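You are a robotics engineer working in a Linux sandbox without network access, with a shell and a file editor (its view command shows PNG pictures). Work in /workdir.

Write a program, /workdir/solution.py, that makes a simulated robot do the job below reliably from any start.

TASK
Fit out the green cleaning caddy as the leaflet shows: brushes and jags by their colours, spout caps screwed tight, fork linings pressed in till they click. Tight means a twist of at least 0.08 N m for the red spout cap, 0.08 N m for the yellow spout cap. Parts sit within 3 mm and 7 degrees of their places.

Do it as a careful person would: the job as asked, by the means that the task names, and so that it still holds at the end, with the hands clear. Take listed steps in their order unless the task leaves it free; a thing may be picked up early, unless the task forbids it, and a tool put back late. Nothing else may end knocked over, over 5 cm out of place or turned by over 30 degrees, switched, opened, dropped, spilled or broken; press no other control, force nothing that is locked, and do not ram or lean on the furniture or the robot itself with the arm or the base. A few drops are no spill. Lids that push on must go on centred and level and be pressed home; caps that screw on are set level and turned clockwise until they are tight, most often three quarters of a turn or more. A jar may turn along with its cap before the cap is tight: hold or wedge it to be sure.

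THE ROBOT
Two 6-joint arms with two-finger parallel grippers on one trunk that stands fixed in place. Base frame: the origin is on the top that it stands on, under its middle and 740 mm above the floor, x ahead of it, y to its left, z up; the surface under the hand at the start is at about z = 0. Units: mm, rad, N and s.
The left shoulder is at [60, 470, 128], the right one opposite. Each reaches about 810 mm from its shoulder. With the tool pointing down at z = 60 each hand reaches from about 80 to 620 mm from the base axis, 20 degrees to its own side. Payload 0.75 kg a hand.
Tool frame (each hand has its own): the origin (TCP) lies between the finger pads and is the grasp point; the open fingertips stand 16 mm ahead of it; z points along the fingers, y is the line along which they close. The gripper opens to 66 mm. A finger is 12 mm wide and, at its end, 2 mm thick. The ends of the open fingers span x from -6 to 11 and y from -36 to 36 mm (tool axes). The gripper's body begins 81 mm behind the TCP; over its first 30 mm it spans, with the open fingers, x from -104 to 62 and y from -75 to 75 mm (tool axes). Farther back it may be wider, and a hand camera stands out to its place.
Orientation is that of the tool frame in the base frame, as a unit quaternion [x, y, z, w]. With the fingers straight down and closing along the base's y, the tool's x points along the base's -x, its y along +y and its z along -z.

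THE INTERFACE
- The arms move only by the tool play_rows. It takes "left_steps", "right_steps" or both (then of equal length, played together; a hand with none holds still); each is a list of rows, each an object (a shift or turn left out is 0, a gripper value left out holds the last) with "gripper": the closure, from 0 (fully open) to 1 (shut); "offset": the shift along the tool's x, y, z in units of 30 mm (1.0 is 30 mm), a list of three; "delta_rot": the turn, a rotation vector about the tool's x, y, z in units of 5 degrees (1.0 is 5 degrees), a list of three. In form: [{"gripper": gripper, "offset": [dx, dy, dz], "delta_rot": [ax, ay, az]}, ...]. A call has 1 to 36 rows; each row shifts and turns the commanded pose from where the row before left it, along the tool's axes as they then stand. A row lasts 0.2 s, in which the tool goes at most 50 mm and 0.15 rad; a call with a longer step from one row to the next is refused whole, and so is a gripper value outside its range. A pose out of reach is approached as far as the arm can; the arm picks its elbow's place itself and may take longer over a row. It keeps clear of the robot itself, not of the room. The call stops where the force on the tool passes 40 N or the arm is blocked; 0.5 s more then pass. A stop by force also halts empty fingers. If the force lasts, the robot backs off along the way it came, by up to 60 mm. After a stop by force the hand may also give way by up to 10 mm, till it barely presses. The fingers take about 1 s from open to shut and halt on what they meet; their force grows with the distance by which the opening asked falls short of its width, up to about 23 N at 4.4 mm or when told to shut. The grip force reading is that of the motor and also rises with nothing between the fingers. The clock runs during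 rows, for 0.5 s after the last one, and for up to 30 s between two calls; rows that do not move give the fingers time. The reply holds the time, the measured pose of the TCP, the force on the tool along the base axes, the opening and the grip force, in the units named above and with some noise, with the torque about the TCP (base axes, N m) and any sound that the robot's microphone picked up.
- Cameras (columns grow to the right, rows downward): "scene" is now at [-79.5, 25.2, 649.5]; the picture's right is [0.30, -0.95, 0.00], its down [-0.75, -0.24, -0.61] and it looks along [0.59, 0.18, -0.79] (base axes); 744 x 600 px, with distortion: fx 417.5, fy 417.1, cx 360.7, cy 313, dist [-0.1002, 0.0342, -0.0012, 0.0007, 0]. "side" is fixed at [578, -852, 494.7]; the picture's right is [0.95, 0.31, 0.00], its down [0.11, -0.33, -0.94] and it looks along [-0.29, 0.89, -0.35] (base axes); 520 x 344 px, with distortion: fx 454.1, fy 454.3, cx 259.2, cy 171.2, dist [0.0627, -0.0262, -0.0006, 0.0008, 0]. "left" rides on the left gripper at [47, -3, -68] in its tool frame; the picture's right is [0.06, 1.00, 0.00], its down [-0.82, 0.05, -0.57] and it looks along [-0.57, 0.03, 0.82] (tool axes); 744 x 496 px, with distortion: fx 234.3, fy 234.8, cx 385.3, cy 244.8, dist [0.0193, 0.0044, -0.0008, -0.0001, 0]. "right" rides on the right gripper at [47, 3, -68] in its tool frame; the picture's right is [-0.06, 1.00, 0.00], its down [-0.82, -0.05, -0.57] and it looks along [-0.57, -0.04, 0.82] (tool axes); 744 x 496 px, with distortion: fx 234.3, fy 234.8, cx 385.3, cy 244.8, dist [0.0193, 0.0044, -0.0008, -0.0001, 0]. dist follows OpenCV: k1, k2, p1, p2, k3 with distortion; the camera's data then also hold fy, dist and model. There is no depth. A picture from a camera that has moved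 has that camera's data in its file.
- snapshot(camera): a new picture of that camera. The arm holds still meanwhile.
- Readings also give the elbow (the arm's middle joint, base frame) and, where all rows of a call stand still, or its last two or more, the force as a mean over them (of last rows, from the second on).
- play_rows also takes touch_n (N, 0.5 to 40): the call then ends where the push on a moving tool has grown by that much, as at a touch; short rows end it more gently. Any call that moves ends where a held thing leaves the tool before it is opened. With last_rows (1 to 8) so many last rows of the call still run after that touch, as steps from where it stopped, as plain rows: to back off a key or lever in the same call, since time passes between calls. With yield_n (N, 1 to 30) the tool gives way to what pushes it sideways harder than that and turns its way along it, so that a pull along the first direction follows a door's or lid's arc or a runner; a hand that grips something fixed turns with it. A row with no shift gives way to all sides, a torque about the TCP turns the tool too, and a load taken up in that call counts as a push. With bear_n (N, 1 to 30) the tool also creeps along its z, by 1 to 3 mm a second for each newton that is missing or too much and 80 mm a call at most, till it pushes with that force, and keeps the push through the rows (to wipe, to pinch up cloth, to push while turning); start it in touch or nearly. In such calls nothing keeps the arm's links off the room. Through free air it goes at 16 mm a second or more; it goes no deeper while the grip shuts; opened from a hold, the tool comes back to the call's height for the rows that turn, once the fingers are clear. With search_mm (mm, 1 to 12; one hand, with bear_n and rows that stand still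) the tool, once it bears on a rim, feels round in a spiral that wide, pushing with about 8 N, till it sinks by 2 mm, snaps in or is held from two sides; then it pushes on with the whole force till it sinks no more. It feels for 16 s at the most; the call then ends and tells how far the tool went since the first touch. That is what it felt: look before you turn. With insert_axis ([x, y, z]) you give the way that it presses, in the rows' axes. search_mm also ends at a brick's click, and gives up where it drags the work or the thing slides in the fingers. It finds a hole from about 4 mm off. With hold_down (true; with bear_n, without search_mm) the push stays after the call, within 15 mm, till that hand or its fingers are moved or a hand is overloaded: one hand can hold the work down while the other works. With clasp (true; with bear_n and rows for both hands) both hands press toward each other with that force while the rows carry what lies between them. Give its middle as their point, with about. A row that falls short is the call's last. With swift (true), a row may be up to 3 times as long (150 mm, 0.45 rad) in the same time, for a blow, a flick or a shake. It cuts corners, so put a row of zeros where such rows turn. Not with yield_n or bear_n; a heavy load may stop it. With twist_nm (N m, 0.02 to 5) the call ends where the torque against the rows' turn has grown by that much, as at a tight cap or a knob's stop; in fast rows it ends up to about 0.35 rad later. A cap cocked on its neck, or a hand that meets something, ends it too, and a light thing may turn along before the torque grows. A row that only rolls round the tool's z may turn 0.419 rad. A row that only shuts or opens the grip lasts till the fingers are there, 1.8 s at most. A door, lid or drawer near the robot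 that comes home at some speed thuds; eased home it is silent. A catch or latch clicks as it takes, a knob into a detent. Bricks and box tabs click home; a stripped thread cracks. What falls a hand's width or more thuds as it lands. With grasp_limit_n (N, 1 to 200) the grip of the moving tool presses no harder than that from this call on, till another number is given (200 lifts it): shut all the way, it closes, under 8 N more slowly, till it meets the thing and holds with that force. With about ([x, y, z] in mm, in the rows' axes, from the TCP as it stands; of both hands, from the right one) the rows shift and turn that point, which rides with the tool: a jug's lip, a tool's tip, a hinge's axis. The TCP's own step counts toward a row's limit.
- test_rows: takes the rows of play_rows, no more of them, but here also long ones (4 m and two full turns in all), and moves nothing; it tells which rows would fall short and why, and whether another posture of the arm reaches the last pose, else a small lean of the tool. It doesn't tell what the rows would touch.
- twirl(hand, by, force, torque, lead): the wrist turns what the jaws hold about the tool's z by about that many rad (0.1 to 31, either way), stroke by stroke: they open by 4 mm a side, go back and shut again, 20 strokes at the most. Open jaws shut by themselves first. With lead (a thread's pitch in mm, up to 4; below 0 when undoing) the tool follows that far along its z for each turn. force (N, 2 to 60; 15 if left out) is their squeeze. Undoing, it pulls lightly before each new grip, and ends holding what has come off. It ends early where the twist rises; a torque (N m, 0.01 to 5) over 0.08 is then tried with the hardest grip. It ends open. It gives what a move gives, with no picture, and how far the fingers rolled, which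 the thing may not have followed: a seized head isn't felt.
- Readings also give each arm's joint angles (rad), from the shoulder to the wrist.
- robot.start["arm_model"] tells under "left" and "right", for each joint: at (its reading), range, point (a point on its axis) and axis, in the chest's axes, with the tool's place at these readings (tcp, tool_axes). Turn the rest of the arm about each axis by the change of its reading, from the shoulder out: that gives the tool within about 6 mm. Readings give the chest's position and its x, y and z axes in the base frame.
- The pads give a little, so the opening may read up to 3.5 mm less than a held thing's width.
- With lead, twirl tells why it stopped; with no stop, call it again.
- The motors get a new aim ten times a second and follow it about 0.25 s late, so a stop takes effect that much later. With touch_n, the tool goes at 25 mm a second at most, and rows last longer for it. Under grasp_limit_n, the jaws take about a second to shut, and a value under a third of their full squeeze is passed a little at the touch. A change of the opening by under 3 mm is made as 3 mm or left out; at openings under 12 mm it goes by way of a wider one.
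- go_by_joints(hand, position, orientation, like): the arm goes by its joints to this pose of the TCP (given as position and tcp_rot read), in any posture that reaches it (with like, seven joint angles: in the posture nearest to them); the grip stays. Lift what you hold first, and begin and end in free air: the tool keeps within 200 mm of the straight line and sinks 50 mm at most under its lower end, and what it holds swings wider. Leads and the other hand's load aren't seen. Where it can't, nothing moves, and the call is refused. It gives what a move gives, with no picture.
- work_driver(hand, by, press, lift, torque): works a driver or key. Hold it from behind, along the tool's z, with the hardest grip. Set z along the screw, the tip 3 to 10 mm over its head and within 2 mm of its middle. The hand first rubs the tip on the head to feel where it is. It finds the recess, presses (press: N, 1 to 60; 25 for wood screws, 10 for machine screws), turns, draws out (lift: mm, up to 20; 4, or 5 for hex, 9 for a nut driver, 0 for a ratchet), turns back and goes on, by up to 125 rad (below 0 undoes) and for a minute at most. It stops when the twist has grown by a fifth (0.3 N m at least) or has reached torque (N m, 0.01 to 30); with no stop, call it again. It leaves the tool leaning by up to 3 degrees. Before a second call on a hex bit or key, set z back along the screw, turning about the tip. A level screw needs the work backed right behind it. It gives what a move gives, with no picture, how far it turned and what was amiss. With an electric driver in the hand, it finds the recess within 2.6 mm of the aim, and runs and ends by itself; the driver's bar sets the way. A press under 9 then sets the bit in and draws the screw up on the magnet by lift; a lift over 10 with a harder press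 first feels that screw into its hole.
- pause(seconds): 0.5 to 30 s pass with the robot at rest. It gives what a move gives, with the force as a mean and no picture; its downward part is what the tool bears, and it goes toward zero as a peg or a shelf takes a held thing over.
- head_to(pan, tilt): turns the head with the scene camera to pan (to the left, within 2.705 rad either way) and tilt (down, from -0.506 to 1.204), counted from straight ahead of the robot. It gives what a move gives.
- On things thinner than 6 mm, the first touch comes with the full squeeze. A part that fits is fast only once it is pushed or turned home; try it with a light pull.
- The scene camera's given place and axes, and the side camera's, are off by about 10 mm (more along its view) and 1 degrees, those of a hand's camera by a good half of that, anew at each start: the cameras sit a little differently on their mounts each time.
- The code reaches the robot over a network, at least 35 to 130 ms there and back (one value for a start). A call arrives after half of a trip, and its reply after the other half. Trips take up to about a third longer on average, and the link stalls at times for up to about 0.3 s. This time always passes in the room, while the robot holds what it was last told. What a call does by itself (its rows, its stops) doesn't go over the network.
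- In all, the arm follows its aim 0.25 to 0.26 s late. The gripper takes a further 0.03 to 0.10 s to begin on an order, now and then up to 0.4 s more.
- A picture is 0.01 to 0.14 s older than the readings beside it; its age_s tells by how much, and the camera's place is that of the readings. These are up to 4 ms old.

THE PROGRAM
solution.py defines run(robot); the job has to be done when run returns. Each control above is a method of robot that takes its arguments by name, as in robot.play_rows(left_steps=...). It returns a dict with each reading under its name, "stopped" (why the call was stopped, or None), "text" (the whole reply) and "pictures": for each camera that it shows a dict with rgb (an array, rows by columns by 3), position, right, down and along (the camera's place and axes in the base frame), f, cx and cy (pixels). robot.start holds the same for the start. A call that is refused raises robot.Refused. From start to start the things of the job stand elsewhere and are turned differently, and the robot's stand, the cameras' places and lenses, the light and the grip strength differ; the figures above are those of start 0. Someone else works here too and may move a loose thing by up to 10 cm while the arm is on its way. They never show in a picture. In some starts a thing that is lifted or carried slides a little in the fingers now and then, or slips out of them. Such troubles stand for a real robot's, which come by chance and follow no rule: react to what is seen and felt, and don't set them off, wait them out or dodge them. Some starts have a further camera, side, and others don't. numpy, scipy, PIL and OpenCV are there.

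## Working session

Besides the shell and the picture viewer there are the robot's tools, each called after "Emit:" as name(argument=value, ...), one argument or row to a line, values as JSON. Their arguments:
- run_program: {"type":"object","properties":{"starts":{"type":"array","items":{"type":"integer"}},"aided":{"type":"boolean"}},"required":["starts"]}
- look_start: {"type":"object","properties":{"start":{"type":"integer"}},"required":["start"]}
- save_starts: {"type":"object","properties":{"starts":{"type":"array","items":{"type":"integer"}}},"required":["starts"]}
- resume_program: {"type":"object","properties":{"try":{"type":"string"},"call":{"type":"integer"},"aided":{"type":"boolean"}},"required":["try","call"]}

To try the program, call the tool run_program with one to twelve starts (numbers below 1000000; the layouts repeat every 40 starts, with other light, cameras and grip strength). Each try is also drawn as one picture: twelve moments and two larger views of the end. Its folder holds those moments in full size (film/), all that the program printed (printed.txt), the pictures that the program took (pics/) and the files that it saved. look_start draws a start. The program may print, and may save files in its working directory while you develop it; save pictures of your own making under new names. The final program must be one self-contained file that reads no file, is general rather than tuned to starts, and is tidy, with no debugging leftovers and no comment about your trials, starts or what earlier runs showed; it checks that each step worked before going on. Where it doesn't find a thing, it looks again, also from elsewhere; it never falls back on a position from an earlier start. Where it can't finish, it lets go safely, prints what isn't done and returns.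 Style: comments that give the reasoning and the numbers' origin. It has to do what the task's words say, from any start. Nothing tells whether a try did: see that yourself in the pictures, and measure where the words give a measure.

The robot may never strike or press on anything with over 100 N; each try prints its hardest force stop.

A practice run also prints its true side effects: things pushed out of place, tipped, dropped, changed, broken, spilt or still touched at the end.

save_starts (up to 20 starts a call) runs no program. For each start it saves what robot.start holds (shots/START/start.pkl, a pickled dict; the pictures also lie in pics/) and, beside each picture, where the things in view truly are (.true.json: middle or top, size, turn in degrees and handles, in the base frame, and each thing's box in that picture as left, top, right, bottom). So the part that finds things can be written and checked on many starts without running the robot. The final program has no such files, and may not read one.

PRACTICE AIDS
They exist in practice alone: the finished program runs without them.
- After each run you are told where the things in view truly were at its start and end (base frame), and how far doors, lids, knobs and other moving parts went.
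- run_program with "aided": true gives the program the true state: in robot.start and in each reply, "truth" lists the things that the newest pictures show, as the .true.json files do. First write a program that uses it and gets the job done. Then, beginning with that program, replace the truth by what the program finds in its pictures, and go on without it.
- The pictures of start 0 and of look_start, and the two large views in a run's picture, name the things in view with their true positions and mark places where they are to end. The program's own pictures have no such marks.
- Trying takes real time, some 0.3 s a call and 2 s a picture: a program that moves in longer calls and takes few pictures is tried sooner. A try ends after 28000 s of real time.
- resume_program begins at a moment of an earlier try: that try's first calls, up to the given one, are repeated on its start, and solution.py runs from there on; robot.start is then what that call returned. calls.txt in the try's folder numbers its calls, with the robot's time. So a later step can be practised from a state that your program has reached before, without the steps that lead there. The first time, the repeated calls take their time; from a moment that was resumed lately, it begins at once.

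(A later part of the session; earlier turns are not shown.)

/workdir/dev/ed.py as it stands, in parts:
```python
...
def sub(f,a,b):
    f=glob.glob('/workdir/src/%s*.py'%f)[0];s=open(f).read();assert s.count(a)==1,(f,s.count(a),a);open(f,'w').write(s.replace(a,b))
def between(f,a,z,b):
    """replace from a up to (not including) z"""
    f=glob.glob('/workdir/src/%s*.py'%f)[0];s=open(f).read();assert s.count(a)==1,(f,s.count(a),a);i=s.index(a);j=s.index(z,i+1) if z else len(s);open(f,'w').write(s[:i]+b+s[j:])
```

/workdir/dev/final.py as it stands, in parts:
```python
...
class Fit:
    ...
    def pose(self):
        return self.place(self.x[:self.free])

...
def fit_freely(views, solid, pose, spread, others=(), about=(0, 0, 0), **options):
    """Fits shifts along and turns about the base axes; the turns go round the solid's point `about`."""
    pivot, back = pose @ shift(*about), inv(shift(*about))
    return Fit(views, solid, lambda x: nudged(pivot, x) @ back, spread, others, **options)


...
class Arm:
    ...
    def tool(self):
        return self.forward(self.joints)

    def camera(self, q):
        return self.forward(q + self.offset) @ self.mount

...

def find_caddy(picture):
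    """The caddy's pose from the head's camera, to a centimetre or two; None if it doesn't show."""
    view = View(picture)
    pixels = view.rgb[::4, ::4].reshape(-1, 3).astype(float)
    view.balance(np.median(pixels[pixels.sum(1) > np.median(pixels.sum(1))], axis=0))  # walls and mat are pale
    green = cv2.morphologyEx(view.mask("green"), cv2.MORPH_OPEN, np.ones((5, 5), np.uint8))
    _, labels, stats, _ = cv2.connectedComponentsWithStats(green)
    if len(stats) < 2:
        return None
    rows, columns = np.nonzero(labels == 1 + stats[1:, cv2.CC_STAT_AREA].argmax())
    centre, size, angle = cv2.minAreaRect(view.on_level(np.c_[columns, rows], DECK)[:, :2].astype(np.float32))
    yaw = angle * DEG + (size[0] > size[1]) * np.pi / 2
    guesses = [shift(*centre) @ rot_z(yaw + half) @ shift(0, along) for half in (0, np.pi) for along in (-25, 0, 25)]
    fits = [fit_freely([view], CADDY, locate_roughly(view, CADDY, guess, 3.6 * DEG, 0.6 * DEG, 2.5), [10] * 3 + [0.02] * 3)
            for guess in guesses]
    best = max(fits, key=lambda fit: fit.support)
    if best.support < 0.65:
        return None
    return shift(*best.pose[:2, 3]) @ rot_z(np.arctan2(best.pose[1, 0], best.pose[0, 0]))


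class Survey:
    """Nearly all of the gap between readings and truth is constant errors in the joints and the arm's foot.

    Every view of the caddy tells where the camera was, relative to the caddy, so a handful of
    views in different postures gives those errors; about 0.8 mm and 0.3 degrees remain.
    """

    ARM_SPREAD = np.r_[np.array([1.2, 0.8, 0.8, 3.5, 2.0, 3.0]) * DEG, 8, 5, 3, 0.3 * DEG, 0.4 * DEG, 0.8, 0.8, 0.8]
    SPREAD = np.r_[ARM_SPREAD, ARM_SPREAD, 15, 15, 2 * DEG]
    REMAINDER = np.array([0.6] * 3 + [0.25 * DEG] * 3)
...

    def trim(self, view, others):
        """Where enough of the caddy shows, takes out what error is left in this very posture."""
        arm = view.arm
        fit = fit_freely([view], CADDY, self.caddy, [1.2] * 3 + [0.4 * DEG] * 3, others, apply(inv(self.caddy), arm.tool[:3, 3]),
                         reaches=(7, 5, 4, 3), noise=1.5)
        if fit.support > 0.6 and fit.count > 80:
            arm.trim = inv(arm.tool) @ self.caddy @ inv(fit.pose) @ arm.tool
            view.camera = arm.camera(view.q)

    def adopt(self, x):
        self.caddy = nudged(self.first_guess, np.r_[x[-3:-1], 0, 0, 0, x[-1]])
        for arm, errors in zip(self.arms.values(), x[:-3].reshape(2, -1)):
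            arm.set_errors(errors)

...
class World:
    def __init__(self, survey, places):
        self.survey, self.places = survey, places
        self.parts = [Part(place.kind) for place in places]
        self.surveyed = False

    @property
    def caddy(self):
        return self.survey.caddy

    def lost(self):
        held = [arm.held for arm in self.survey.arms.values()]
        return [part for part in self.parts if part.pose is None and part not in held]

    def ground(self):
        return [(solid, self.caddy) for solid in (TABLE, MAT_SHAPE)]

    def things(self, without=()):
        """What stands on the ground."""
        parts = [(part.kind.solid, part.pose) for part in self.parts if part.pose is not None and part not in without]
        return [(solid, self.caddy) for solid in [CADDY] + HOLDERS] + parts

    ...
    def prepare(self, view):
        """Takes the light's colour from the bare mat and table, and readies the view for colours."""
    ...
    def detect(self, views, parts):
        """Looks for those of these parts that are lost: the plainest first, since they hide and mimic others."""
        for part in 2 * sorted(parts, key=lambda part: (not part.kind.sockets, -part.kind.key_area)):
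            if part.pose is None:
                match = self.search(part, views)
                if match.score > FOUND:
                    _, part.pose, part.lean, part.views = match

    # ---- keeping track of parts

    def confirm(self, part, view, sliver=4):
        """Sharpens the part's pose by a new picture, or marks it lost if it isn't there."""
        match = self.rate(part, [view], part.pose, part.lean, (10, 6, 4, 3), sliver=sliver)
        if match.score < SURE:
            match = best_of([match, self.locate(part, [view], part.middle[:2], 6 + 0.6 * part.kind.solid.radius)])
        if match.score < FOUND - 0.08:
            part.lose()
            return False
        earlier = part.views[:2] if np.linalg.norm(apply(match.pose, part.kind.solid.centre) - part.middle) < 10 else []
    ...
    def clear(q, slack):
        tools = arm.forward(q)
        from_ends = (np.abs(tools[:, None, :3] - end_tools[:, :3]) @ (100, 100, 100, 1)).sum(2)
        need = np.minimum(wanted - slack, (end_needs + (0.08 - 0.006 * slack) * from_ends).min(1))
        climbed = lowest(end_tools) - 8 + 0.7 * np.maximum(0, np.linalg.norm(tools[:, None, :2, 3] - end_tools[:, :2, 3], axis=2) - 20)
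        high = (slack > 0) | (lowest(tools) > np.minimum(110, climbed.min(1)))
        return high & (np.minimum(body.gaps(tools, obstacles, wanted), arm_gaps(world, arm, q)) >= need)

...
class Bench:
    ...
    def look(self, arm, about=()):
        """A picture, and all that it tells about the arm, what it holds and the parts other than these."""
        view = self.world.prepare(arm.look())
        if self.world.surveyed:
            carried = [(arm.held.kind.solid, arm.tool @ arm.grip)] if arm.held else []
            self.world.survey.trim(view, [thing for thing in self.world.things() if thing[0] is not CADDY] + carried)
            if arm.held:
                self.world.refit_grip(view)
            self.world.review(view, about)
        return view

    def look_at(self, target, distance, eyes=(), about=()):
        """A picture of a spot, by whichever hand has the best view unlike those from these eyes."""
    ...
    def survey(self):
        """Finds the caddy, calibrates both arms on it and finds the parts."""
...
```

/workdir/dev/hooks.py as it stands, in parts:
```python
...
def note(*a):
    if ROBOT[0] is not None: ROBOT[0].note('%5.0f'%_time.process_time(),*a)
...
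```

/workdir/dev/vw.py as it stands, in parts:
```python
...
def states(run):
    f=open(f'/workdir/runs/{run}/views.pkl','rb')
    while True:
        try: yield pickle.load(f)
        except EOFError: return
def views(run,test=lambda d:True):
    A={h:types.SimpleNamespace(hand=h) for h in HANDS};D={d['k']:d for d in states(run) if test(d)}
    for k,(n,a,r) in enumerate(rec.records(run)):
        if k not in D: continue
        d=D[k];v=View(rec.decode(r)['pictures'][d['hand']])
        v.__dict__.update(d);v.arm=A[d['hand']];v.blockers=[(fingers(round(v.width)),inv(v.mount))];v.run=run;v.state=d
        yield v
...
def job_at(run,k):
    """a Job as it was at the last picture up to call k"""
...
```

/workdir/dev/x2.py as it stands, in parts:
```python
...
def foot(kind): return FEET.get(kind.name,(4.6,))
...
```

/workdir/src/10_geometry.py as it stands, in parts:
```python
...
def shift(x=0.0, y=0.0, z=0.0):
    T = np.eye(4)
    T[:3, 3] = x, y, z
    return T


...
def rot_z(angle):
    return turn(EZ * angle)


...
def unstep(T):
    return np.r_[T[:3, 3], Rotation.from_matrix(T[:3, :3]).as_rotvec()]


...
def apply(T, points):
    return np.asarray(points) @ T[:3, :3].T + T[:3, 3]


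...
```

```bash
cd /workdir; cat src/50_arms.py; sed -n 130,284p src/30_pictures.py
```

```text
# ======================================================================================
# One arm: its readings, its moves and its camera
# ======================================================================================


STANDOFF = 45.0  # the fingers come at a part, and leave it, along their own axis from this far


def pose_of(position, quaternion):
    T = shift(*position)
    T[:3, :3] = Rotation.from_quat(quaternion).as_matrix()
    return T


def eased(count):
    """Fractions of a move, row by row, that start and end gently."""
    speeds = np.minimum(np.minimum(np.arange(count), np.arange(count)[::-1]) + 1.0, 3)
    return np.cumsum(speeds) / speeds.sum()


class Arm:
    """Poses and joint angles handed to an Arm are true ones: it allows for the errors of its readings."""

    ROW_MM, ROW_RAD = 44.0, 0.13  # within a row's limits, with room for the lead
    MOST_ROWS = 36

    def __init__(self, robot, hand):
        self.robot, self.hand = robot, hand
        self.set_errors(np.zeros(14))
        self.bias = np.zeros(6)  # the lead that this arm has turned out to need beyond lead()
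        self.held, self.pinch = None, None  # the part in the fingers, and how they have it
        self.grip = self.taken = None  # its pose in the tool's frame: as last seen, and as it was taken or last slid
        self.strained = False  # the part has been pushed since it was taken
        self.adrift = True  # the motors' aim is not known exactly
        self.sounds = ""  # what the microphone has picked up during this arm's calls
        self.barred = []  # joint angles that the robot has refused, or that no way led to
        self.trail = []  # the stops of its last route
        self.read(robot.start)
        self.aim = forward(hand, self.q)
        self.told_mount = inv(self.aim) @ View(robot.start["pictures"][hand]).camera
        self.mount, self.mounted = self.told_mount, False

    def read(self, reply):
        """Takes the readings; the pose's digits sharpen the joint angles, which come in mrad."""
        self.reply = reply
        q = np.delete(reply[self.hand + "_joint angles"], 2) * JOINT_SIGNS[self.hand]
        told = pose_of(reply[self.hand + "_position"], reply[self.hand + "_tcp_rot"])
        weight = 0.0003 / np.array([0.08] * 3 + [0.0006] * 3)
        J = jacobian(self.hand, q) * weight[:, None]
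        self.q = q + np.linalg.solve(J.T @ J + np.eye(6), J.T @ (difference(told, forward(self.hand, q)) * weight))
        self.width = reply[self.hand + "_grip_width"]
        self.force = np.array(reply[self.hand + "_contact_force"])

    def set_errors(self, errors):
        """The joints' zero errors, the shift and tilt of the arm's foot, and the shift of its hand."""
        foot = shift(*SHOULDER[self.hand])
        self.offset, self.base, self.tip = errors[:6], foot @ step(np.r_[errors[6:11], 0]) @ inv(foot), shift(*errors[11:])
        self.trim = np.eye(4)  # what is left of the errors in the posture of the latest picture

    def forward(self, joints):
        return self.base @ forward(self.hand, joints) @ self.tip @ self.trim

    def inverse(self, tool):
        return inverse(self.hand, inv(self.base) @ tool @ inv(self.tip @ self.trim))

    @property
    def joints(self):
        return self.q + self.offset

    @property
    def tool(self):
        return self.forward(self.joints)

    def camera(self, q):
        return self.forward(q + self.offset) @ self.mount

    def call(self, control, **arguments):
        reply = getattr(self.robot, control)(**arguments)
        self.read(reply)
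        self.sounds += reply.get("heard") or ""
        if reply["stopped"] or "out of reach" in reply["text"]:
            self.aim, self.adrift = forward(self.hand, self.q), True  # a stop leaves the arm aiming about where it is
        return reply

    def rows(self, rows, **options):
        return self.call("play_rows", **{self.hand + "_steps": rows}, **options)

    def play(self, aims, still=0, **options):
        """Takes the motors' aim through these poses; returns the last reply."""
        rows, passed, start = [], [], self.aim
        for aim in aims:
            v = unstep(inv(self.aim) @ aim)
            count = int(max(np.linalg.norm(v[:3]) / 49, np.linalg.norm(v[3:]) / 0.148)) + 1
            for k in range(count):
                row = unstep(inv(step(v * k / count)) @ step(v * (k + 1) / count))
                rows.append({"offset": (row[:3] / 30).tolist(), "delta_rot": (row[3:] / (5 * DEG)).tolist()})
            passed += [aim] * count
            self.aim = aim
        passed += [self.aim] * still
        rows += [{} for _ in range(still)]
        for first in range(0, len(rows), self.MOST_ROWS):
            batch = rows[first:first + self.MOST_ROWS]
            # A row that falls short would put all later rows off course, so longer moves are tested first.
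            verdict = self.robot.test_rows(**{self.hand + "_steps": batch})["text"] if len(batch) > 4 else ""
            if "fall short" in verdict:
                note("SHORT", verdict)  # DEV
                self.barred.append(inverse(self.hand, passed[first + int(re.search(r"row (\d+)", verdict).group(1)) - 1]) + self.offset)
                self.aim, self.adrift = passed[first - 1] if first else start, True
                raise Setback("the arm can't go that way")
            reply = self.rows(batch, **options)
            if reply["stopped"]:
                break
        return reply

    def follow(self, path, learn=0.4, **options):
        """Moves through true joint angles, one set a row, and takes a share of its miss into the bias."""
        aims, last, heading = [], self.joints, np.zeros(6)
        for q in path:
            heading = np.clip(heading + (q - last) / 0.002, -1, 1)
            aims.append(forward(self.hand, q - self.offset + lead(q, heading) + self.bias))
            last = q
        reply = self.play(aims, **options)
        if not reply["stopped"]:
            self.bias = np.clip(self.bias + learn * np.clip(last - self.joints, -0.012, 0.012), -0.03, 0.03)
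        return reply

    def paced(self, path, row_mm):
        """Joint angles row by row along a finely given path."""
        tools = forward(self.hand, path)
        turned = np.einsum("nij,nij->n", tools[1:, :3, :3], tools[:-1, :3, :3])
        cost = np.maximum(np.linalg.norm(np.diff(tools[:, :3, 3], axis=0), axis=1) / row_mm,
                          np.arccos(np.clip((turned - 1) / 2, -1, 1)) / (self.ROW_RAD * min(1, row_mm / 15)))
        run = np.r_[0, np.cumsum(cost + 1e-9)]
        count = int(np.ceil(run[-1] + min(2, run[-1])))
        return np.array([np.interp(eased(count) * run[-1], run, joint) for joint in path.T]).T

    def line(self, target, row_mm=20.0, **options):
        """Moves the tool straight to a pose."""
        if self.adrift:
            self.anchor()
        here = self.tool
        way = difference(target, here)
        path = self.inverse(np.array([nudged(here, way * s) for s in np.linspace(0, 1, 25)]))
        if np.isnan(path).any():
            raise Setback("a pose is out of reach")
        return self.follow(self.paced(path, row_mm), **options)

    def travel(self, stops):
        """Moves through sets of joint angles, easing off at each."""
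        self.trail = stops
        legs = [self.paced(np.linspace(a, b, 30), self.ROW_MM) for a, b in zip(stops, stops[1:])]
        return self.follow(np.vstack(legs))

    def settle(self, target, within=1.0, point=(0, 0, 0), tries=4):
        """Repeats a short move until a point of the tool has come that close to where it belongs."""
        for _ in range(tries):
            if np.linalg.norm(apply(self.tool, point) - apply(target, point)) < within:
                return
            self.follow([self.inverse(target)], still=1)

    def approach(self, target, touch_n):
        """Moves straight to a pose among other things, gently, with a pause to correct the aim."""
        way = difference(target, self.tool)
        reply = self.line(nudged(target, -way * 8 / max(8, np.linalg.norm(way[:3]))), 5, touch_n=touch_n)
        return reply if reply["stopped"] else self.line(target, 3, touch_n=touch_n)

    def withdraw(self, start):
        """Backs off along the fingers from about this pose, as far as the joints allow."""
        tools = np.array([start @ shift(0, 0, -back) for back in np.linspace(STANDOFF, 0, 6)])
        self.line(tools[in_range(self.hand, self.inverse(tools), 0.02).argmax()], 10)

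    def wipe(self, tools):
        """Moves through poses, one a row, whatever stands in the way: the soft joints give about 1 mm for each newton."""
        path = self.inverse(np.array(tools))
        if np.isnan(path).any():
            raise Setback("a pose is out of reach")
        self.follow(path, learn=0)

    def yielding(self, point):
        """How a point of the tool gives way for each mm that a push from below lifts it."""
        levers = np.array([apply(self.forward(self.joints + change), point) for change in np.eye(6) / 1000]) - apply(self.tool, point)
        way = levers.T @ (levers[:, 2] / JOINT_STIFFNESS)
        return way / way[2]

    def press(self, force, **options):
        """Bears straight down, whichever way the tool leans."""
        reply = self.rows([{}] * 6, bear_n=force, insert_axis=(-self.tool[2, :3]).tolist(), **options)
        self.adrift = True
        return reply

    def anchor(self):
        """Has the arm stay where it is, pushing on nothing. Rows only add to the aim, so it drifts after stops."""
        self.aim, self.adrift = forward(self.hand, self.q + lead(self.q, 0) + self.bias), False
        self.call("go_by_joints", hand=self.hand, position=self.aim[:3, 3].tolist(),
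                  orientation=Rotation.from_matrix(self.aim[:3, :3]).as_quat().tolist(),
                  like=np.insert(self.q * JOINT_SIGNS[self.hand], 2, 0).tolist())

    def open_to(self, width, **options):
        return self.rows([{"gripper": float(np.clip(1 - width / FULL_OPENING, 0, 1))}], **options)

    def look(self):
        """A picture from the hand's camera, placed where that camera truly is."""
        view = View(self.robot.snapshot(camera=self.hand)["pictures"][self.hand])
        q = inverse(self.hand, view.camera @ inv(self.told_mount))
        if np.abs(q - self.q).max() < 0.05:
            self.q = q  # the picture's pose is newer and finer than the last readings
        self.trim = np.eye(4)
        view.arm, view.q, view.camera = self, self.q, self.camera(self.q)
        view.blockers = [(fingers(round(self.width)), inv(self.mount))]
        return view

    def calibrate_mount(self, view):
        """Finds how the camera sits on the hand from the outline of the open fingers."""
        solid = finger_lines(FULL_OPENING)
        view.camera, view.blockers = self.told_mount, []
        outline = Outline(view, solid, np.eye(4), limit=80)
        brightness = np.log(cv2.GaussianBlur(view.rgb.astype(np.float32).mean(2), (0, 0), 1.5) + 10)
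        points, best = apply(inv(view.camera), outline.points), np.zeros(3)
        for pitch, count in (((2, 2, 3), 8), ((0.7, 0.7, 1), 3)):
            grid = best + np.array(list(itertools.product(range(-count, count + 1), repeat=3))) * pitch
            uv = view.pixels(points - grid[:, None])
            inner, outer = (view.sample(uv + side * outline.across, brightness) for side in (4, -4))
            best = grid[np.clip(inner - outer, -0.7, 0.7).mean(1).argmin()]  # dark inside, light outside
        view.camera = camera = view.camera @ shift(*best)
        fit = Fit([view], solid, lambda x: camera @ step(x) @ inv(camera), [3] * 3 + [0.01] * 3, reaches=(8, 6, 4, 3))
        note("mount", "%.2f" % fit.support, unstep(inv(self.told_mount) @ inv(fit.pose) @ camera))  # DEV
        if fit.support > 0.55:
            self.mount, self.mounted = inv(fit.pose) @ camera, True
        view.camera, view.blockers = self.tool @ self.mount, [(fingers(round(self.width)), inv(self.mount))]
        """How well samples (the last axis) lie on edges of their own direction, from 0 to 1."""
        index = np.round(np.arctan2(across[:, 1], across[:, 0]) * 8 / np.pi).astype(int) % 8
        u, v = self.indices(uv)
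        return np.exp(-0.5 * (np.arange(256) / 8 / blur) ** 2).astype(np.float32)[edge_distance(self)[index, v, u]]


def in_the_way(views, centre, radius, obstacles):
    """Those of some (solid, pose) pairs that may hide a part of this ball in one of the views."""
    points = np.vstack([np.linspace(centre, view.eye, 25) for view in views])
    return [(solid, pose) for solid, pose in obstacles if solid.distance(apply(inv(pose), points)).min() < radius + 8]


class Outline:
    """The edge samples of a solid that a view should show, and the edges found across them."""

    def __init__(self, view, solid, pose, others=(), limit=400):
        self.view = view
        shown = solid.seen_from(apply(inv(pose), view.eye))
        shown = shown[view.shows(apply(pose, solid.edges.points[shown]), others)]
        ends = [view.project(apply(pose, solid.edges.points[shown] + s * solid.edges.spans[shown])) for s in (-0.5, 0.5)]
        # Samples are thinned to an even pitch in the picture, 3 px at the closest.
        run = np.cumsum(np.minimum(np.linalg.norm(ends[1] - ends[0], axis=1), 8.0))
        pitch = max(3.0, run[-1] / limit) if len(run) else 1.0
        keep = np.diff(np.floor(run / pitch), prepend=0) > 0
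        self.points = solid.edges.points[shown[keep]]
        self.uv = (ends[0] + ends[1])[keep] / 2
        self.along = unit((ends[1] - ends[0])[keep])
        self.across = self.along[:, ::-1] * (1, -1)
        outward = unit(solid.edges.face1 + solid.edges.face2)[shown[keep]]
        self.swelling = ((view.project(apply(pose, self.points + outward)) - self.uv) * self.across).sum(1)  # px per mm

    def scan(self, reach):
        """Contrast across each sample, pixel by pixel out to reach, relative to the brightness."""
        self.offsets = np.arange(-reach, reach + 1.0)
        line = self.uv[:, None] + self.across[:, None] * np.arange(-reach - 1, reach + 2.0)[:, None]
        colours = np.mean([self.view.sample(line + s * self.along[:, None]) for s in (-1.5, -0.5, 0.5, 1.5)], 0)
        self.slope = np.linalg.norm(colours[:, 2:] - colours[:, :-2], axis=2)
        self.contrast = self.slope / (colours[:, 1:-1].mean(2) + 40)

    def peaks(self):
        """The edges along each scan: their offsets to a fraction of a pixel, and their weights."""
        left, middle, right = self.slope[:, :-2], self.slope[:, 1:-1], self.slope[:, 2:]
        is_peak = (middle > left) & (middle >= right)
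        fraction = (right - left) / np.maximum(2 * (2 * middle - left - right), 1e-6)
        return self.offsets[1:-1] + np.where(is_peak, fraction, 0), is_peak * edge_weight(self.contrast[:, 1:-1])

    def best_shift(self, reach):
        """The shift in the picture that puts most samples on an edge."""
        self.scan(int(reach * 1.42) + 1)
        grid = np.array(list(itertools.product(range(-reach, reach + 1), repeat=2)))
        columns = np.round(grid @ self.across.T - self.offsets[0]).astype(int)
        support = edge_weight(self.contrast)[np.arange(len(self.uv)), columns].mean(1)
        return grid[np.argmax(support * (1 - 0.1 * (grid ** 2).sum(1) / reach ** 2))]

    def misses(self, pose):
        """How far each sample lies across its scan when the solid has this pose."""
        return ((self.view.project(apply(pose, self.points)) - self.uv) * self.across).sum(1)


class Patches:
    """Points of a solid's surface that a view should show, with their colours and weights."""

    def __init__(self, view, solid, pose, others=(), stride=1, slip=0):
        points, normals, colours = (values[::stride] for values in solid.skin)
        eye = apply(inv(pose), view.eye)
        facing = (unit(eye - points) * normals).sum(1)
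        shown = np.flatnonzero(facing > 0.2)
        shown = shown[~solid.hides(eye, points[shown], -0.3)]
        clear = view.shows(apply(pose, points[shown]), others)
        self.share = clear.mean() if len(clear) else 0.0  # of what it turns toward the camera
        shown = shown[clear]
        self.uv, self.colours = view.project(apply(pose, points[shown])) + slip, colours[shown]
        # A small patch of its own colour, a collar or a stripe, says more than its area.
        self.weights = facing[shown] / np.sqrt(np.bincount(self.colours, facing[shown])[self.colours])
        self.weights /= max(self.weights.sum(), 1e-9)
        self.suits = view.in_colour(self.uv, self.colours)
        self.support = self.suits @ self.weights


def edge_weight(contrast):
    """Grain reaches a contrast of about 0.04; from 0.3 on an edge is beyond doubt."""
    return np.sqrt(np.clip((contrast - 0.04) / 0.26, 0, 1))


class Fit:
    """The pose place(x) of a solid that best explains the edges in some views.

    `spread` is the expected size of each parameter, and `search` is how many pixels the first
    guess may be off. The first view counts as exact; each other one may be off by a pixel or two,
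    the less the more alike the arm's postures were.
    The solid may also look a little stouter or slimmer than it is drawn here. One edge sample
    scatters by 0.3 px, but neighbours err together, so `noise` is more where the guess is good.
    """

    SIZE_SLACK = 0.2  # mm

    def __init__(self, views, solid, place, spread, others=(), search=0, reaches=(6, 4, 3), limit=400, noise=0.5):
        self.place, self.free, self.noise = place, len(spread), noise
        slacks = [min(2, 0.5 + 4 * np.abs(view.q - views[0].q).max()) if view.arm is views[0].arm else 2 for view in views[1:]]
        self.spread = np.r_[spread, self.SIZE_SLACK, np.repeat(slacks, 2)]
        self.x = np.zeros(len(self.spread))
        self.information = np.zeros((len(self.x), len(self.x)))
        for reach in ([0] if search else []) + list(reaches):
            outlines = [Outline(view, solid, self.pose, others, limit) for view in views]
            self.outlines = {k: outline for k, outline in enumerate(outlines) if len(outline.uv) >= 6}
            if not self.outlines:
                self.support, self.count = 0.0, 0
                break
            if reach == 0:
                wanted = np.concatenate([o.across @ o.best_shift(search) for o in self.outlines.values()])
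                self._solve(wanted[:, None], np.ones((len(wanted), 1)), [np.inf] * 2, 0.05)
                continue
            for outline in self.outlines.values():
                outline.scan(reach + 1)
            offsets, weights = map(np.vstack, zip(*(outline.peaks() for outline in self.outlines.values())))
            self._solve(offsets, weights, np.geomspace(reach * 0.7, max(0.6, reach * 0.2), 4), 1.0)

    @property
    def pose(self):
        return self.place(self.x[:self.free])

    @property
    def covariance(self):
        return np.linalg.inv(self.information + np.diag(self.spread ** -2.0))[:self.free, :self.free]

    @property
    def slips(self):
        return np.r_[0, 0, self.x[self.free + 1:]].reshape(-1, 2)

    def _misses(self, x):
        pose, swell, slips = self.place(x[:self.free]), x[self.free], np.r_[0, 0, x[self.free + 1:]].reshape(-1, 2)
        return np.concatenate([outline.misses(pose) + outline.swelling * swell + outline.across @ slips[k]
                               for k, outline in self.outlines.items()])

    def _solve(self, offsets, weights, scales, trust):
        """Gauss-Newton steps; each sample follows the likeliest edge within a shrinking scale."""
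        now = self._misses(self.x)
        slopes = np.array([(self._misses(self.x + d) - now) / d.sum() for d in np.diag(self.spread * 0.01)]).T
        rows, prior = np.arange(len(now)), np.diag(self.spread ** -2.0)
        for scale in scales:
            likely = weights * np.exp(-0.5 * ((offsets - now[:, None]) / scale) ** 2)
            choice = likely.argmax(1)
            weight = likely[rows, choice] * trust / self.noise ** 2
            self.information = slopes.T @ (slopes * weight[:, None])
            pull = slopes.T @ (weight * (offsets[rows, choice] - now)) - prior @ self.x
            change = np.linalg.solve(self.information + prior, pull)
            self.x, now = self.x + change, now + slopes @ change
        self.hits = (weights * (np.abs(offsets - now[:, None]) < 1.0)).max(1)
        self.support, self.count = self.hits.mean(), len(now)


def fit_freely(views, solid, pose, spread, others=(), about=(0, 0, 0), **options):
    """Fits shifts along and turns about the base axes; the turns go round the solid's point `about`."""
    pivot, back = pose @ shift(*about), inv(shift(*about))
    return Fit(views, solid, lambda x: nudged(pivot, x) @ back, spread, others, **options)
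```

```bash
cd /workdir; cat dev/hooks.py; cat dev/vw.py; cat dev/ed.py; grep -h "trim" runs/022_start95/log.txt | head -5; grep -n "caddy" src/*.py | grep -v "^src/55" | cut -c1-150
```

```text
"""Logging hooks for the DEV lines."""
import time as _time, json as _json, glob as _glob, os as _os, re as _re
ROBOT=[None]; TRUE0=[]; SURVEY=[None]
def note(*a):
    if ROBOT[0] is not None: ROBOT[0].note('%5.0f'%_time.process_time(),*a)
def pose_text(T): return '(%.1f,%.1f,%.1f t%.1f a%d y%.1f)'%(*T[:3,3],np.degrees(np.arccos(min(1,abs(T[2,2])))),np.degrees(np.arctan2(T[1,2],T[0,2])),np.degrees(np.arctan2(-T[0,1],T[1,1])))
_NAMES={'three colour tip block':'tip block','patch tin':'patch tin','brass rod guide':'brass guide','wooden rod handle':'rod handle','caddy fork':'fork','orange fork lining':'fork lining','square solvent bottle':'solvent bottle','square oil bottle':'oil bottle','red spout cap':'red cap','yellow spout cap':'yellow cap'}
for _c in('red','yellow','blue'): _NAMES[_c+' bore brush']=_c+' brush';_NAMES[_c+' patch jag']=_c+' jag'
def load_truth(s):
    TRUE0[:]=[t for f in _glob.glob(f'/workdir/shots/{s%40}/pics/*.true.json') for t in _json.load(open(f))['things']]
def truth_caddy():
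    return shift(310,190+min(t['centre'][1] for t in TRUE0 if t['name']=='caddy fork')-425,0)
_init=Survey.__init__
def _spy(self,*a):
    _init(self,*a);SURVEY[0]=self
Survey.__init__=_spy
def to_true(T): return truth_caddy()@inv(SURVEY[0].caddy)@T
def show(part,m):
    if m.pose is None: return 'none'
    T=to_true(m.pose);c=apply(T,part.kind.solid.centre);T[:3,3]=c;s=pose_text(T)+' lean'*int(m.lean>.1)+' DOWN'*int(m.pose[2,2]<-.7)
    L=[t for t in list(getattr(ROBOT[0],'truth',None) or [])+TRUE0 if _NAMES.get(t['name'])==part.kind.name]
    if L:
        t=min(L,key=lambda t:np.linalg.norm(c-t['centre']));d=c-t['centre']
        s+=(' err %.1f,%.1f,%.1f t%d'%(*d,t['tilt'])) if np.linalg.norm(d)<30 else ' FAR'
    return s
def grip_text(arm,grip):
    pad=shift(*arm.pinch.pad);v=unstep(inv(pad)@grip@inv(arm.taken)@pad)
    return '[%.1f %.1f %.1f | %.1f %.1f %.1f]'%(*v[:3],*np.degrees(v[3:]))
def vtext(v): return '[%.1f %.1f %.1f | %.1f %.1f %.1f]'%(*v[:3],*np.degrees(v[3:]))
def chosen_places(places):
    try: only=_json.load(open('/workdir/dev/only.json')).get(str(START[0]))
    except Exception: only=None
    return [p for p in places if not only or any(o in p.name for o in only)]
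START=[0]
import pickle as _pickle
_look=Bench.look
LIVE=[False]
def _state(job):
    w=job.world
    return dict(k=job.robot.n,parts=[(p.kind.name,p.pose,p.place and p.place.name) for p in w.parts],caddy=w.caddy,truth=job.robot.truth,x=w.survey.x,first=w.survey.first_guess,
      arms={h:dict(q=a.q,mount=a.mount,width=a.width,held=w.parts.index(a.held) if a.held else None,grip=a.grip,taken=a.taken,pinch=a.pinch and tuple(a.pinch),trim=a.trim) for h,a in job.arms.items()})
def _spylook(self,arm,about=()):
    v=_look(self,arm,about)
    if LIVE[0] and self.world.surveyed:
        d=_state(self);d.update(hand=arm.hand,f=v.f,centre=v.centre,camera=v.camera,q=v.q,tool=arm.tool,width=arm.width,mount=arm.mount,trim=arm.trim,held=arm.held and arm.held.kind.name,grip=arm.grip,about=[p.kind.name for p in about if p])
        _pickle.dump(d,open('views.pkl','ab'))
    return v
Bench.look=_spylook
def shortfall(job,arm,place):
    held=arm.tool@arm.grip
    return difference(held,place.kind.spun_like(job.goal(place),held))
def _test(name):
    try: return name in _json.load(open('/workdir/dev/tests.json')).get(str(START[0]),[])
    except Exception: return False
_screw=Job.screw_tight;_count=[0]
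def _screwspy(self,arm,part,place):
    global THREAD
    _count[0]+=1;keep=THREAD
    if _test('undo') and _count[0]==1: THREAD=30.
    try: return _screw(self,arm,part,place)
    finally: THREAD=keep
Job.screw_tight=_screwspy
_check=Job.check_cap
def _checkspy(self,arm,part,place):
    if _test('straighten'): arm.open_to(CAP_OPENING);arm.line(shift(0,0,9)@arm.tool,5)
    return _check(self,arm,part,place)
Job.check_cap=_checkspy
from viz import *
import types,rec,pickle,core
KINDS={p.kind.name:p.kind for p in leaflet()}
def states(run):
    f=open(f'/workdir/runs/{run}/views.pkl','rb')
    while True:
        try: yield pickle.load(f)
        except EOFError: return
def views(run,test=lambda d:True):
    A={h:types.SimpleNamespace(hand=h) for h in HANDS};D={d['k']:d for d in states(run) if test(d)}
    for k,(n,a,r) in enumerate(rec.records(run)):
        if k not in D: continue
        d=D[k];v=View(rec.decode(r)['pictures'][d['hand']])
        v.__dict__.update(d);v.arm=A[d['hand']];v.blockers=[(fingers(round(v.width)),inv(v.mount))];v.run=run;v.state=d
        yield v
def pose_in(v,name):
    if v.held==name: return v.tool@v.grip
    L=[P for n,P,_ in v.parts if n==name and P is not None]
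    return min(L,key=lambda P:np.linalg.norm(P[:3,3]-v.tool[:3,3])) if L else None
def others(v,name=None):
    P0=pose_in(v,name) if name else None
    return [(KINDS[n].solid,P) for n,P,_ in v.parts if P is not None and P is not P0]+([(KINDS[v.held].solid,v.tool@v.grip)] if v.held and v.held!=name else [])
def job_at(run,k):
    """a Job as it was at the last picture up to call k"""
    import live
    S=list(states(run));d=([d for d in S if d['k']<=k] or S[:1])[-1];r=rec.Replay(run);r.n=d['k'];r.truth=d['truth'];core.ROBOT[0]=r;core.load_truth(int(run.split('start')[1]))
    job=core.Job(r);S=core.Survey(job.arms,d['first']);S.x=d['x'];S.adopt(S.x);W=job.world=core.World(S,list(core.leaflet()));W.surveyed=True
    PL={p.name:p for p in W.places}
    for p,(n,P,pl) in zip(W.parts,d['parts']):
        p.pose=P;p.place=PL.get(pl)
        if pl: job.fitted[pl]=p
    for h,a in d['arms'].items():
        A=job.arms[h];A.q,A.mount,A.width,A.grip,A.taken,A.trim=a['q'],a['mount'],a['width'],a['grip'],a['taken'],a['trim']
        A.held=None if a['held'] is None else W.parts[a['held']];A.pinch=a['pinch'] and core.Pinch(*a['pinch'])
    job.PL=PL
    return job
def view_at(job,run,k):
    v=next(views(run,lambda d:d['k']==k));v.arm=job.arms[v.hand];return job.world.prepare(v)
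import glob
def sub(f,a,b):
    f=glob.glob('/workdir/src/%s*.py'%f)[0];s=open(f).read();assert s.count(a)==1,(f,s.count(a),a);open(f,'w').write(s.replace(a,b))
def between(f,a,z,b):
    """replace from a up to (not including) z"""
    f=glob.glob('/workdir/src/%s*.py'%f)[0];s=open(f).read();assert s.count(a)==1,(f,s.count(a),a);i=s.index(a);j=s.index(z,i+1) if z else len(s);open(f,'w').write(s[:i]+b+s[j:])
  77   93.2    13   trim 0.90 83 [-0.21  0.25 -0.09] [-0.01 -0.1  -0.27] -0.05
  83   98.5    13   trim 0.75 53 [-0.41  0.25 -0.24] [ 0.08 -0.23 -0.32] 0.02
  92  112.3    13   trim 0.95 135 [-1.    0.12 -0.4 ] [-0.21 -0.01 -0.04] -0.00
 109  128.4    14   trim 0.97 265 [-0.69 -0.16 -0.01] [-0.12 -0.02 -0.06] 0.04
 113  138.8    15   trim 0.83 135 [-1.81 -0.78 -1.28] [-0.19 -0.07  0.02] -0.17
src/10_geometry.py:1:"""Fits out the green cleaning caddy as its leaflet shows.
src/10_geometry.py:3:1. The head's camera finds the caddy. Both hand cameras then view it from several postures, which
src/10_geometry.py:4:   gives the arms' joint errors and the caddy's place to about a millimetre.
src/10_geometry.py:10:   go. At the end the whole caddy is looked over, and the hands move clear.
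src/45_models.py:7:DECK = 42.0  # the caddy's deck over the table
src/45_models.py:8:END_TOP, PIN_TOP = 62.1, 62.5  # the tops of the caddy's two end blocks and of the guide's pin
src/45_models.py:11:def caddy_shape():
src/45_models.py:12:    """The caddy in its own frame: origin on the table under its middle, y along it, label at -x."""
src/45_models.py:91:CADDY = caddy_shape()
src/45_models.py:92:# What stands fast round the caddy, in the caddy's frame: what things may rest on, and the rest.
src/47_kinds.py:126:# A place is a pose in its host's frame. The host is the caddy (None) or the part in an earlier
src/60_world.py:40:    def caddy(self):
src/60_world.py:41:        return self.survey.caddy
src/60_world.py:48:        return [(solid, self.caddy) for solid in (TABLE, MAT_SHAPE)]
src/60_world.py:53:        return [(solid, self.caddy) for solid in [CADDY] + HOLDERS] + parts
src/60_world.py:56:        return [(solid, self.caddy) for solid in LEAFLETS + [OTHER_KIT, WALLS]] + [(solid, np.eye(4)) for solid in ROBOT_PARTS]
src/60_world.py:63:        return self.obstacles(without) + ([] if self.surveyed else [(UNSEEN, self.caddy)])
src/60_world.py:82:        points = apply(self.caddy, np.c_[grid, np.where(on_mat, MAT, 0) + 0.5])
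src/60_world.py:111:        for foot in apply(self.caddy, np.reshape(kind.sockets, (-1, 3))) if pose[2, 2] > 0.98 else ():
src/60_world.py:203:            pose = self.caddy @ shift(*foot)
src/70_planning.py:135:    The left arm does the fitting, since only it can stand upright over all of the caddy. A part
src/80_bench.py:6:    # Spots (caddy frame) whose pictures together cover the mat and the table round it.
src/80_bench.py:68:        """Finds the caddy, calibrates both arms on it and finds the parts."""
src/80_bench.py:69:        caddy = find_caddy(self.robot.start["pictures"]["scene"])
src/80_bench.py:71:            if caddy is None:
src/80_bench.py:73:                caddy = find_caddy(self.robot.snapshot(camera="scene")["pictures"]["scene"])
src/80_bench.py:74:        if caddy is None:
src/80_bench.py:75:            raise Setback("the caddy is nowhere to be seen")
src/80_bench.py:76:        world = self.world = World(Survey(self.arms, caddy), list(leaflet()))
src/80_bench.py:84:        note("survey", len(world.survey.sightings), pose_text(truth_caddy() @ inv(world.caddy)))  # DEV
src/80_bench.py:96:        """Views the caddy from postures that differ as much as they can, until six views have told."""
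src/80_bench.py:98:        corners = apply(self.world.caddy, CADDY.corners[::3])
src/80_bench.py:100:                          for cost, tool, _ in viewpoints(self.world, arm, apply(self.world.caddy, (0, y, DECK)), distance) if cos
src/80_bench.py:118:        raise Setback(f"the {arm.hand} hand's camera can't make out the caddy")
src/80_bench.py:123:            view = self.look_at(apply(self.world.caddy, (*spot, 30)), distance, eyes)
src/80_bench.py:130:        last, eyes, views = apply(inv(self.world.caddy), part.last_seen)[:2], [], []
src/90_job.py:8:    SHOVE = 11.0  # N sideways; the caddy slides from about 15
src/90_job.py:16:        return (self.fitted[place.host].pose if place.host else self.world.caddy) @ place.pose
src/90_job.py:356:    def review_caddy(self):
src/90_job.py:385:            self.persist(self.review_caddy)
src/90_job.py:390:        print("Not done: " + ", ".join(place.name for place in self.missing()) if self.missing() else "The caddy is fitted out.")
```

```bash
cd /workdir; python3 - <<'E'
import re,glob,numpy as np
for d in sorted(glob.glob('runs/02[12]_start*')):
    rows=[]
    for l in open(d+'/log.txt'):
        if ' trim ' in l:
            t=l.split('trim')[1]
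            v=[float(x) for x in re.findall(r'-?\d+\.?\d*',t)]
            rows.append(v)
    r=np.array(rows)
    big=r[r[:,1]>150]
    off=np.hypot(big[:,2],big[:,3])
    print(d[5:],len(r),len(big),'sup p5 %.2f p50 %.2f'%tuple(np.percentile(big[:,0],[5,50])),'off p50 %.1f p95 %.1f max %.1f'%(np.median(off),np.percentile(off,95),off.max()),'yaw max %.2f'%np.abs(big[:,7]).max(), 'n(sup<.8)',(big[:,0]<0.8).sum(),'n(off>2.5)',(off>2.5).sum())
E
```

```text
021_start48 93 46 sup p5 0.57 p50 0.90 off p50 1.1 p95 2.0 max 2.8 yaw max 0.59 n(sup<.8) 12 n(off>2.5) 1
021_start50 114 54 sup p5 0.73 p50 0.92 off p50 0.6 p95 1.8 max 2.2 yaw max 0.73 n(sup<.8) 8 n(off>2.5) 0
021_start51 106 34 sup p5 0.77 p50 0.95 off p50 0.5 p95 1.4 max 1.8 yaw max 0.16 n(sup<.8) 3 n(off>2.5) 0
021_start52 126 48 sup p5 0.74 p50 0.93 off p50 0.6 p95 2.7 max 2.9 yaw max 0.49 n(sup<.8) 9 n(off>2.5) 4
021_start54 353 206 sup p5 0.63 p50 0.75 off p50 1.5 p95 3.1 max 3.6 yaw max 0.63 n(sup<.8) 126 n(off>2.5) 35
021_start68 125 41 sup p5 0.77 p50 0.94 off p50 0.4 p95 1.3 max 1.6 yaw max 0.38 n(sup<.8) 4 n(off>2.5) 0
021_start69 103 21 sup p5 0.71 p50 0.95 off p50 0.5 p95 1.1 max 1.4 yaw max 0.19 n(sup<.8) 7 n(off>2.5) 0
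021_start74 98 28 sup p5 0.73 p50 0.98 off p50 0.5 p95 1.3 max 1.7 yaw max 0.19 n(sup<.8) 4 n(off>2.5) 0
021_start79 105 38 sup p5 0.62 p50 0.90 off p50 0.6 p95 1.3 max 1.4 yaw max 0.27 n(sup<.8) 10 n(off>2.5) 0
021_start89 100 45 sup p5 0.81 p50 0.93 off p50 0.7 p95 1.1 max 1.6 yaw max 0.18 n(sup<.8) 2 n(off>2.5) 0
022_start100 102 38 sup p5 0.77 p50 0.94 off p50 0.8 p95 1.4 max 1.8 yaw max 0.41 n(sup<.8) 5 n(off>2.5) 0
022_start41 24 18 sup p5 0.77 p50 0.91 off p50 0.4 p95 0.9 max 1.0 yaw max 0.51 n(sup<.8) 2 n(off>2.5) 0
022_start42 17 11 sup p5 0.79 p50 0.98 off p50 0.5 p95 1.5 max 1.9 yaw max 0.19 n(sup<.8) 1 n(off>2.5) 0
022_start56 125 49 sup p5 0.79 p50 0.93 off p50 0.5 p95 1.3 max 1.5 yaw max 0.38 n(sup<.8) 3 n(off>2.5) 0
022_start57 123 44 sup p5 0.69 p50 0.90 off p50 0.7 p95 1.9 max 3.4 yaw max 0.27 n(sup<.8) 11 n(off>2.5) 1
022_start58 115 42 sup p5 0.73 p50 0.93 off p50 0.5 p95 1.6 max 1.9 yaw max 0.19 n(sup<.8) 8 n(off>2.5) 0
022_start59 103 36 sup p5 0.68 p50 0.91 off p50 0.6 p95 1.5 max 2.3 yaw max 0.32 n(sup<.8) 7 n(off>2.5) 0
022_start61 103 35 sup p5 0.69 p50 0.92 off p50 0.6 p95 1.3 max 2.7 yaw max 0.26 n(sup<.8) 5 n(off>2.5) 1
022_start62 145 60 sup p5 0.65 p50 0.94 off p50 0.6 p95 2.3 max 3.8 yaw max 0.51 n(sup<.8) 11 n(off>2.5) 2
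022_start63 117 42 sup p5 0.81 p50 0.94 off p50 0.4 p95 1.5 max 2.2 yaw max 0.22 n(sup<.8) 2 n(off>2.5) 0
022_start64 102 38 sup p5 0.78 p50 0.93 off p50 0.6 p95 1.3 max 2.2 yaw max 0.22 n(sup<.8) 7 n(off>2.5) 0
022_start95 164 82 sup p5 0.45 p50 0.79 off p50 2.2 p95 5.0 max 6.7 yaw max 1.39 n(sup<.8) 41 n(off>2.5) 33
```

```bash
cd /workdir/dev; rm -rf src_022; cp -r ../src src_022; python3 - <<'E'
from ed import *
between('55','    def trim(self, view, others):','    def adopt(self, x):','')
sub('55','"""Nearly all of the gap between readings and truth is constant errors in the joints and the arm\'s foot.','"""The readings are off nearly all because of constant errors in the joints and in the arm\'s foot.')
sub('60','''        self.surveyed = False

    @property
    def caddy(self):
        return self.survey.caddy
''','''        self.surveyed = False
        self.slid = np.eye(4)  # how the caddy has moved since the survey

    @property
    def bench(self):
        """The frame of all that stands fast: the caddy's, as it was found."""
        return self.survey.caddy

    @property
    def caddy(self):
        return self.slid @ self.bench
''')
sub('60','return [(solid, self.caddy) for solid in (TABLE, MAT_SHAPE)]','return [(solid, self.bench) for solid in (TABLE, MAT_SHAPE)]')
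sub('60','return [(solid, self.caddy) for solid in [CADDY] + HOLDERS] + parts','return [(CADDY, self.caddy)] + [(solid, self.bench) for solid in HOLDERS] + parts')
sub('60','[(solid, self.caddy) for solid in LEAFLETS','[(solid, self.bench) for solid in LEAFLETS')
sub('60','[(UNSEEN, self.caddy)]','[(UNSEEN, self.bench)]')
sub('60','points = apply(self.caddy, np.c_[grid','points = apply(self.bench, np.c_[grid')
sub('60','for foot in apply(self.caddy, np.reshape','for foot in apply(self.bench, np.reshape')
sub('60','pose = self.caddy @ shift(*foot)','pose = self.bench @ shift(*foot)')
sub('60','''    # ---- keeping track of parts

''','''    # ---- keeping track of things

    def trim(self, view):
        """Where enough of the caddy shows, takes out what error is left in this very posture.

        That is up to 3 mm. Beyond it, the caddy has been pushed along the mat, with all that is in it.
        """
        arm = view.arm
        others = self.things()[1:] + ([(arm.held.kind.solid, arm.tool @ arm.grip)] if arm.held else [])

        def fit_caddy(sideways, yaw, reaches):
            return fit_freely([view], CADDY, self.caddy, [sideways, sideways, 1.2, 0.4 * DEG, 0.4 * DEG, yaw], others,
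                              apply(inv(self.caddy), arm.tool[:3, 3]), reaches=reaches, noise=1.5)

        fit = fit_caddy(1.2, 0.4 * DEG, (7, 5, 4, 3))
        note("  trim %.2f %d" % (fit.support, fit.count), fit.x[:3], np.degrees(fit.x[3:6]), "%.2f" % fit.x[6])  # DEV
        if fit.count > 150 and (fit.support < 0.8 or np.hypot(*fit.x[:2]) > 2.5):
            loose = fit_caddy(8, 2 * DEG, (18, 11, 7, 4, 3))
            note("  loose %.2f %d" % (loose.support, loose.count), loose.x[:3], np.degrees(loose.x[3:6]))  # DEV
            if loose.support > max(0.8, fit.support - 0.02) and np.hypot(*loose.x[:2]) > 3.5:
                fit, move = loose, on_table(loose.pose) @ inv(self.caddy)
                note("  SLID")  # DEV
                self.slid = move @ self.slid
                for part in self.parts:
                    part.pose = move @ part.pose if part.place else part.pose
        if fit.support > 0.6 and fit.count > 80:
            arm.trim = inv(arm.tool) @ self.caddy @ inv(fit.pose) @ arm.tool
            view.camera = arm.camera(view.q)

''')
sub('55','''    if best.support < 0.65:
        return None
    return shift(*best.pose[:2, 3]) @ rot_z(np.arctan2(best.pose[1, 0], best.pose[0, 0]))
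''','''    return on_table(best.pose) if best.support > 0.65 else None
''')
sub('55','''def find_caddy(picture):''','''def on_table(pose):
    return shift(*pose[:2, 3]) @ rot_z(np.arctan2(pose[1, 0], pose[0, 0]))


def find_caddy(picture):''')
sub('80','''            carried = [(arm.held.kind.solid, arm.tool @ arm.grip)] if arm.held else []
            self.world.survey.trim(view, [thing for thing in self.world.things() if thing[0] is not CADDY] + carried)
''','''            self.world.trim(view)
''')
sub('80','view = self.look_at(apply(self.world.caddy, (*spot, 30)), distance, eyes)','view = self.look_at(apply(self.world.bench, (*spot, 30)), distance, eyes)')
sub('80','apply(inv(self.world.caddy), part.last_seen)','apply(inv(self.world.bench), part.last_seen)')
sub('80','# Spots (caddy frame)','# Spots (bench frame)')
E
cat > s1.py <<'E'
import sys
from vw import *
import core
for run in sys.argv[1:]:
    S=list(states(run));job=job_at(run,S[0]['k']);W=job.world;PL=job.PL;out=[]
    core.note=lambda *a:out.append(' '.join(str(np.round(x,1)) if isinstance(x,np.ndarray) else str(x) for x in a))
    n=0
    for v in views(run):
        d=v.state
        for p,(nm,P,pl) in zip(W.parts,d['parts']):
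            p.place=PL.get(pl);p.pose=P if P is None or not pl else W.slid@P
        for h,a in d['arms'].items():
            A=job.arms[h];A.q,A.mount,A.width,A.grip,A.taken,A.trim=a['q'],a['mount'],a['width'],a['grip'],a['taken'],np.eye(4)
            A.held=None if a['held'] is None else W.parts[a['held']]
        v.arm=job.arms[v.hand];v.camera=v.arm.camera(v.q);W.prepare(v);out.clear();W.trim(v)
        if any('SLID' in o for o in out): n+=1;print(run,d['k'],v.hand,out,np.round(unstep(inv(W.bench)@W.caddy)*[1,1,1,57,57,57],1))
    print(run,'slides',n)
E
cat core.py | head -20; time python3 s1.py 022_start95 021_start54 022_start62 022_start57 021_start52 021_start48
```

```text
"""Loads the source modules into one namespace."""
import os
os.environ.setdefault('OPENBLAS_NUM_THREADS','1')
import glob as _g
for _f in sorted(_g.glob('/workdir/src/*.py')):
    exec(compile(open(_f).read(),_f,'exec'))
np.set_printoptions(precision=2,suppress=True,linewidth=170)
022_start95 201 left ['  trim 0.78 278 [ 3.8 -3.2  0.1] [-0.  -0.2 -0.1] -0.09', '  loose 0.86 281 [ 5.9 -3.2 -0.1] [-0.1 -0.2 -1.4]', '  SLID'] [ 5.1 -2.4  0.   0.   0.  -1.4]
022_start95 443 left ['  trim 0.43 272 [-2.8 -0.5 -1. ] [-0.1 -0.3  0.6] 0.06', '  loose 0.97 264 [-2.7  4.6 -0.3] [0.  0.  0.7]', '  SLID'] [ 2.9  1.8  0.   0.   0.  -0.6]
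022_start95 776 left ['  trim 0.79 314 [-0.2 -0.3  0.4] [-0.   0.1 -0.1] 0.07', '  loose 0.81 315 [-3.6 -0.1  0.5] [ 0.  -0.4 -0.1]', '  SLID'] [ 0.8  1.4  0.   0.   0.  -0.8]
022_start95 1147 left ['  trim 0.80 353 [ 2.1 -0.9 -0.6] [ 0.3 -0.  -0.2] -0.27', '  loose 0.89 387 [ 3.8  0.5 -0.7] [-0.   0.3  0.3]', '  SLID'] [ 3.5  1.6  0.   0.   0.  -0.5]
022_start95 slides 4
021_start54 slides 0
022_start62 slides 0
022_start57 slides 0
021_start52 slides 0
021_start48 slides 0
real	1m15.004s
user	1m13.015s
sys	0m1.343s
```

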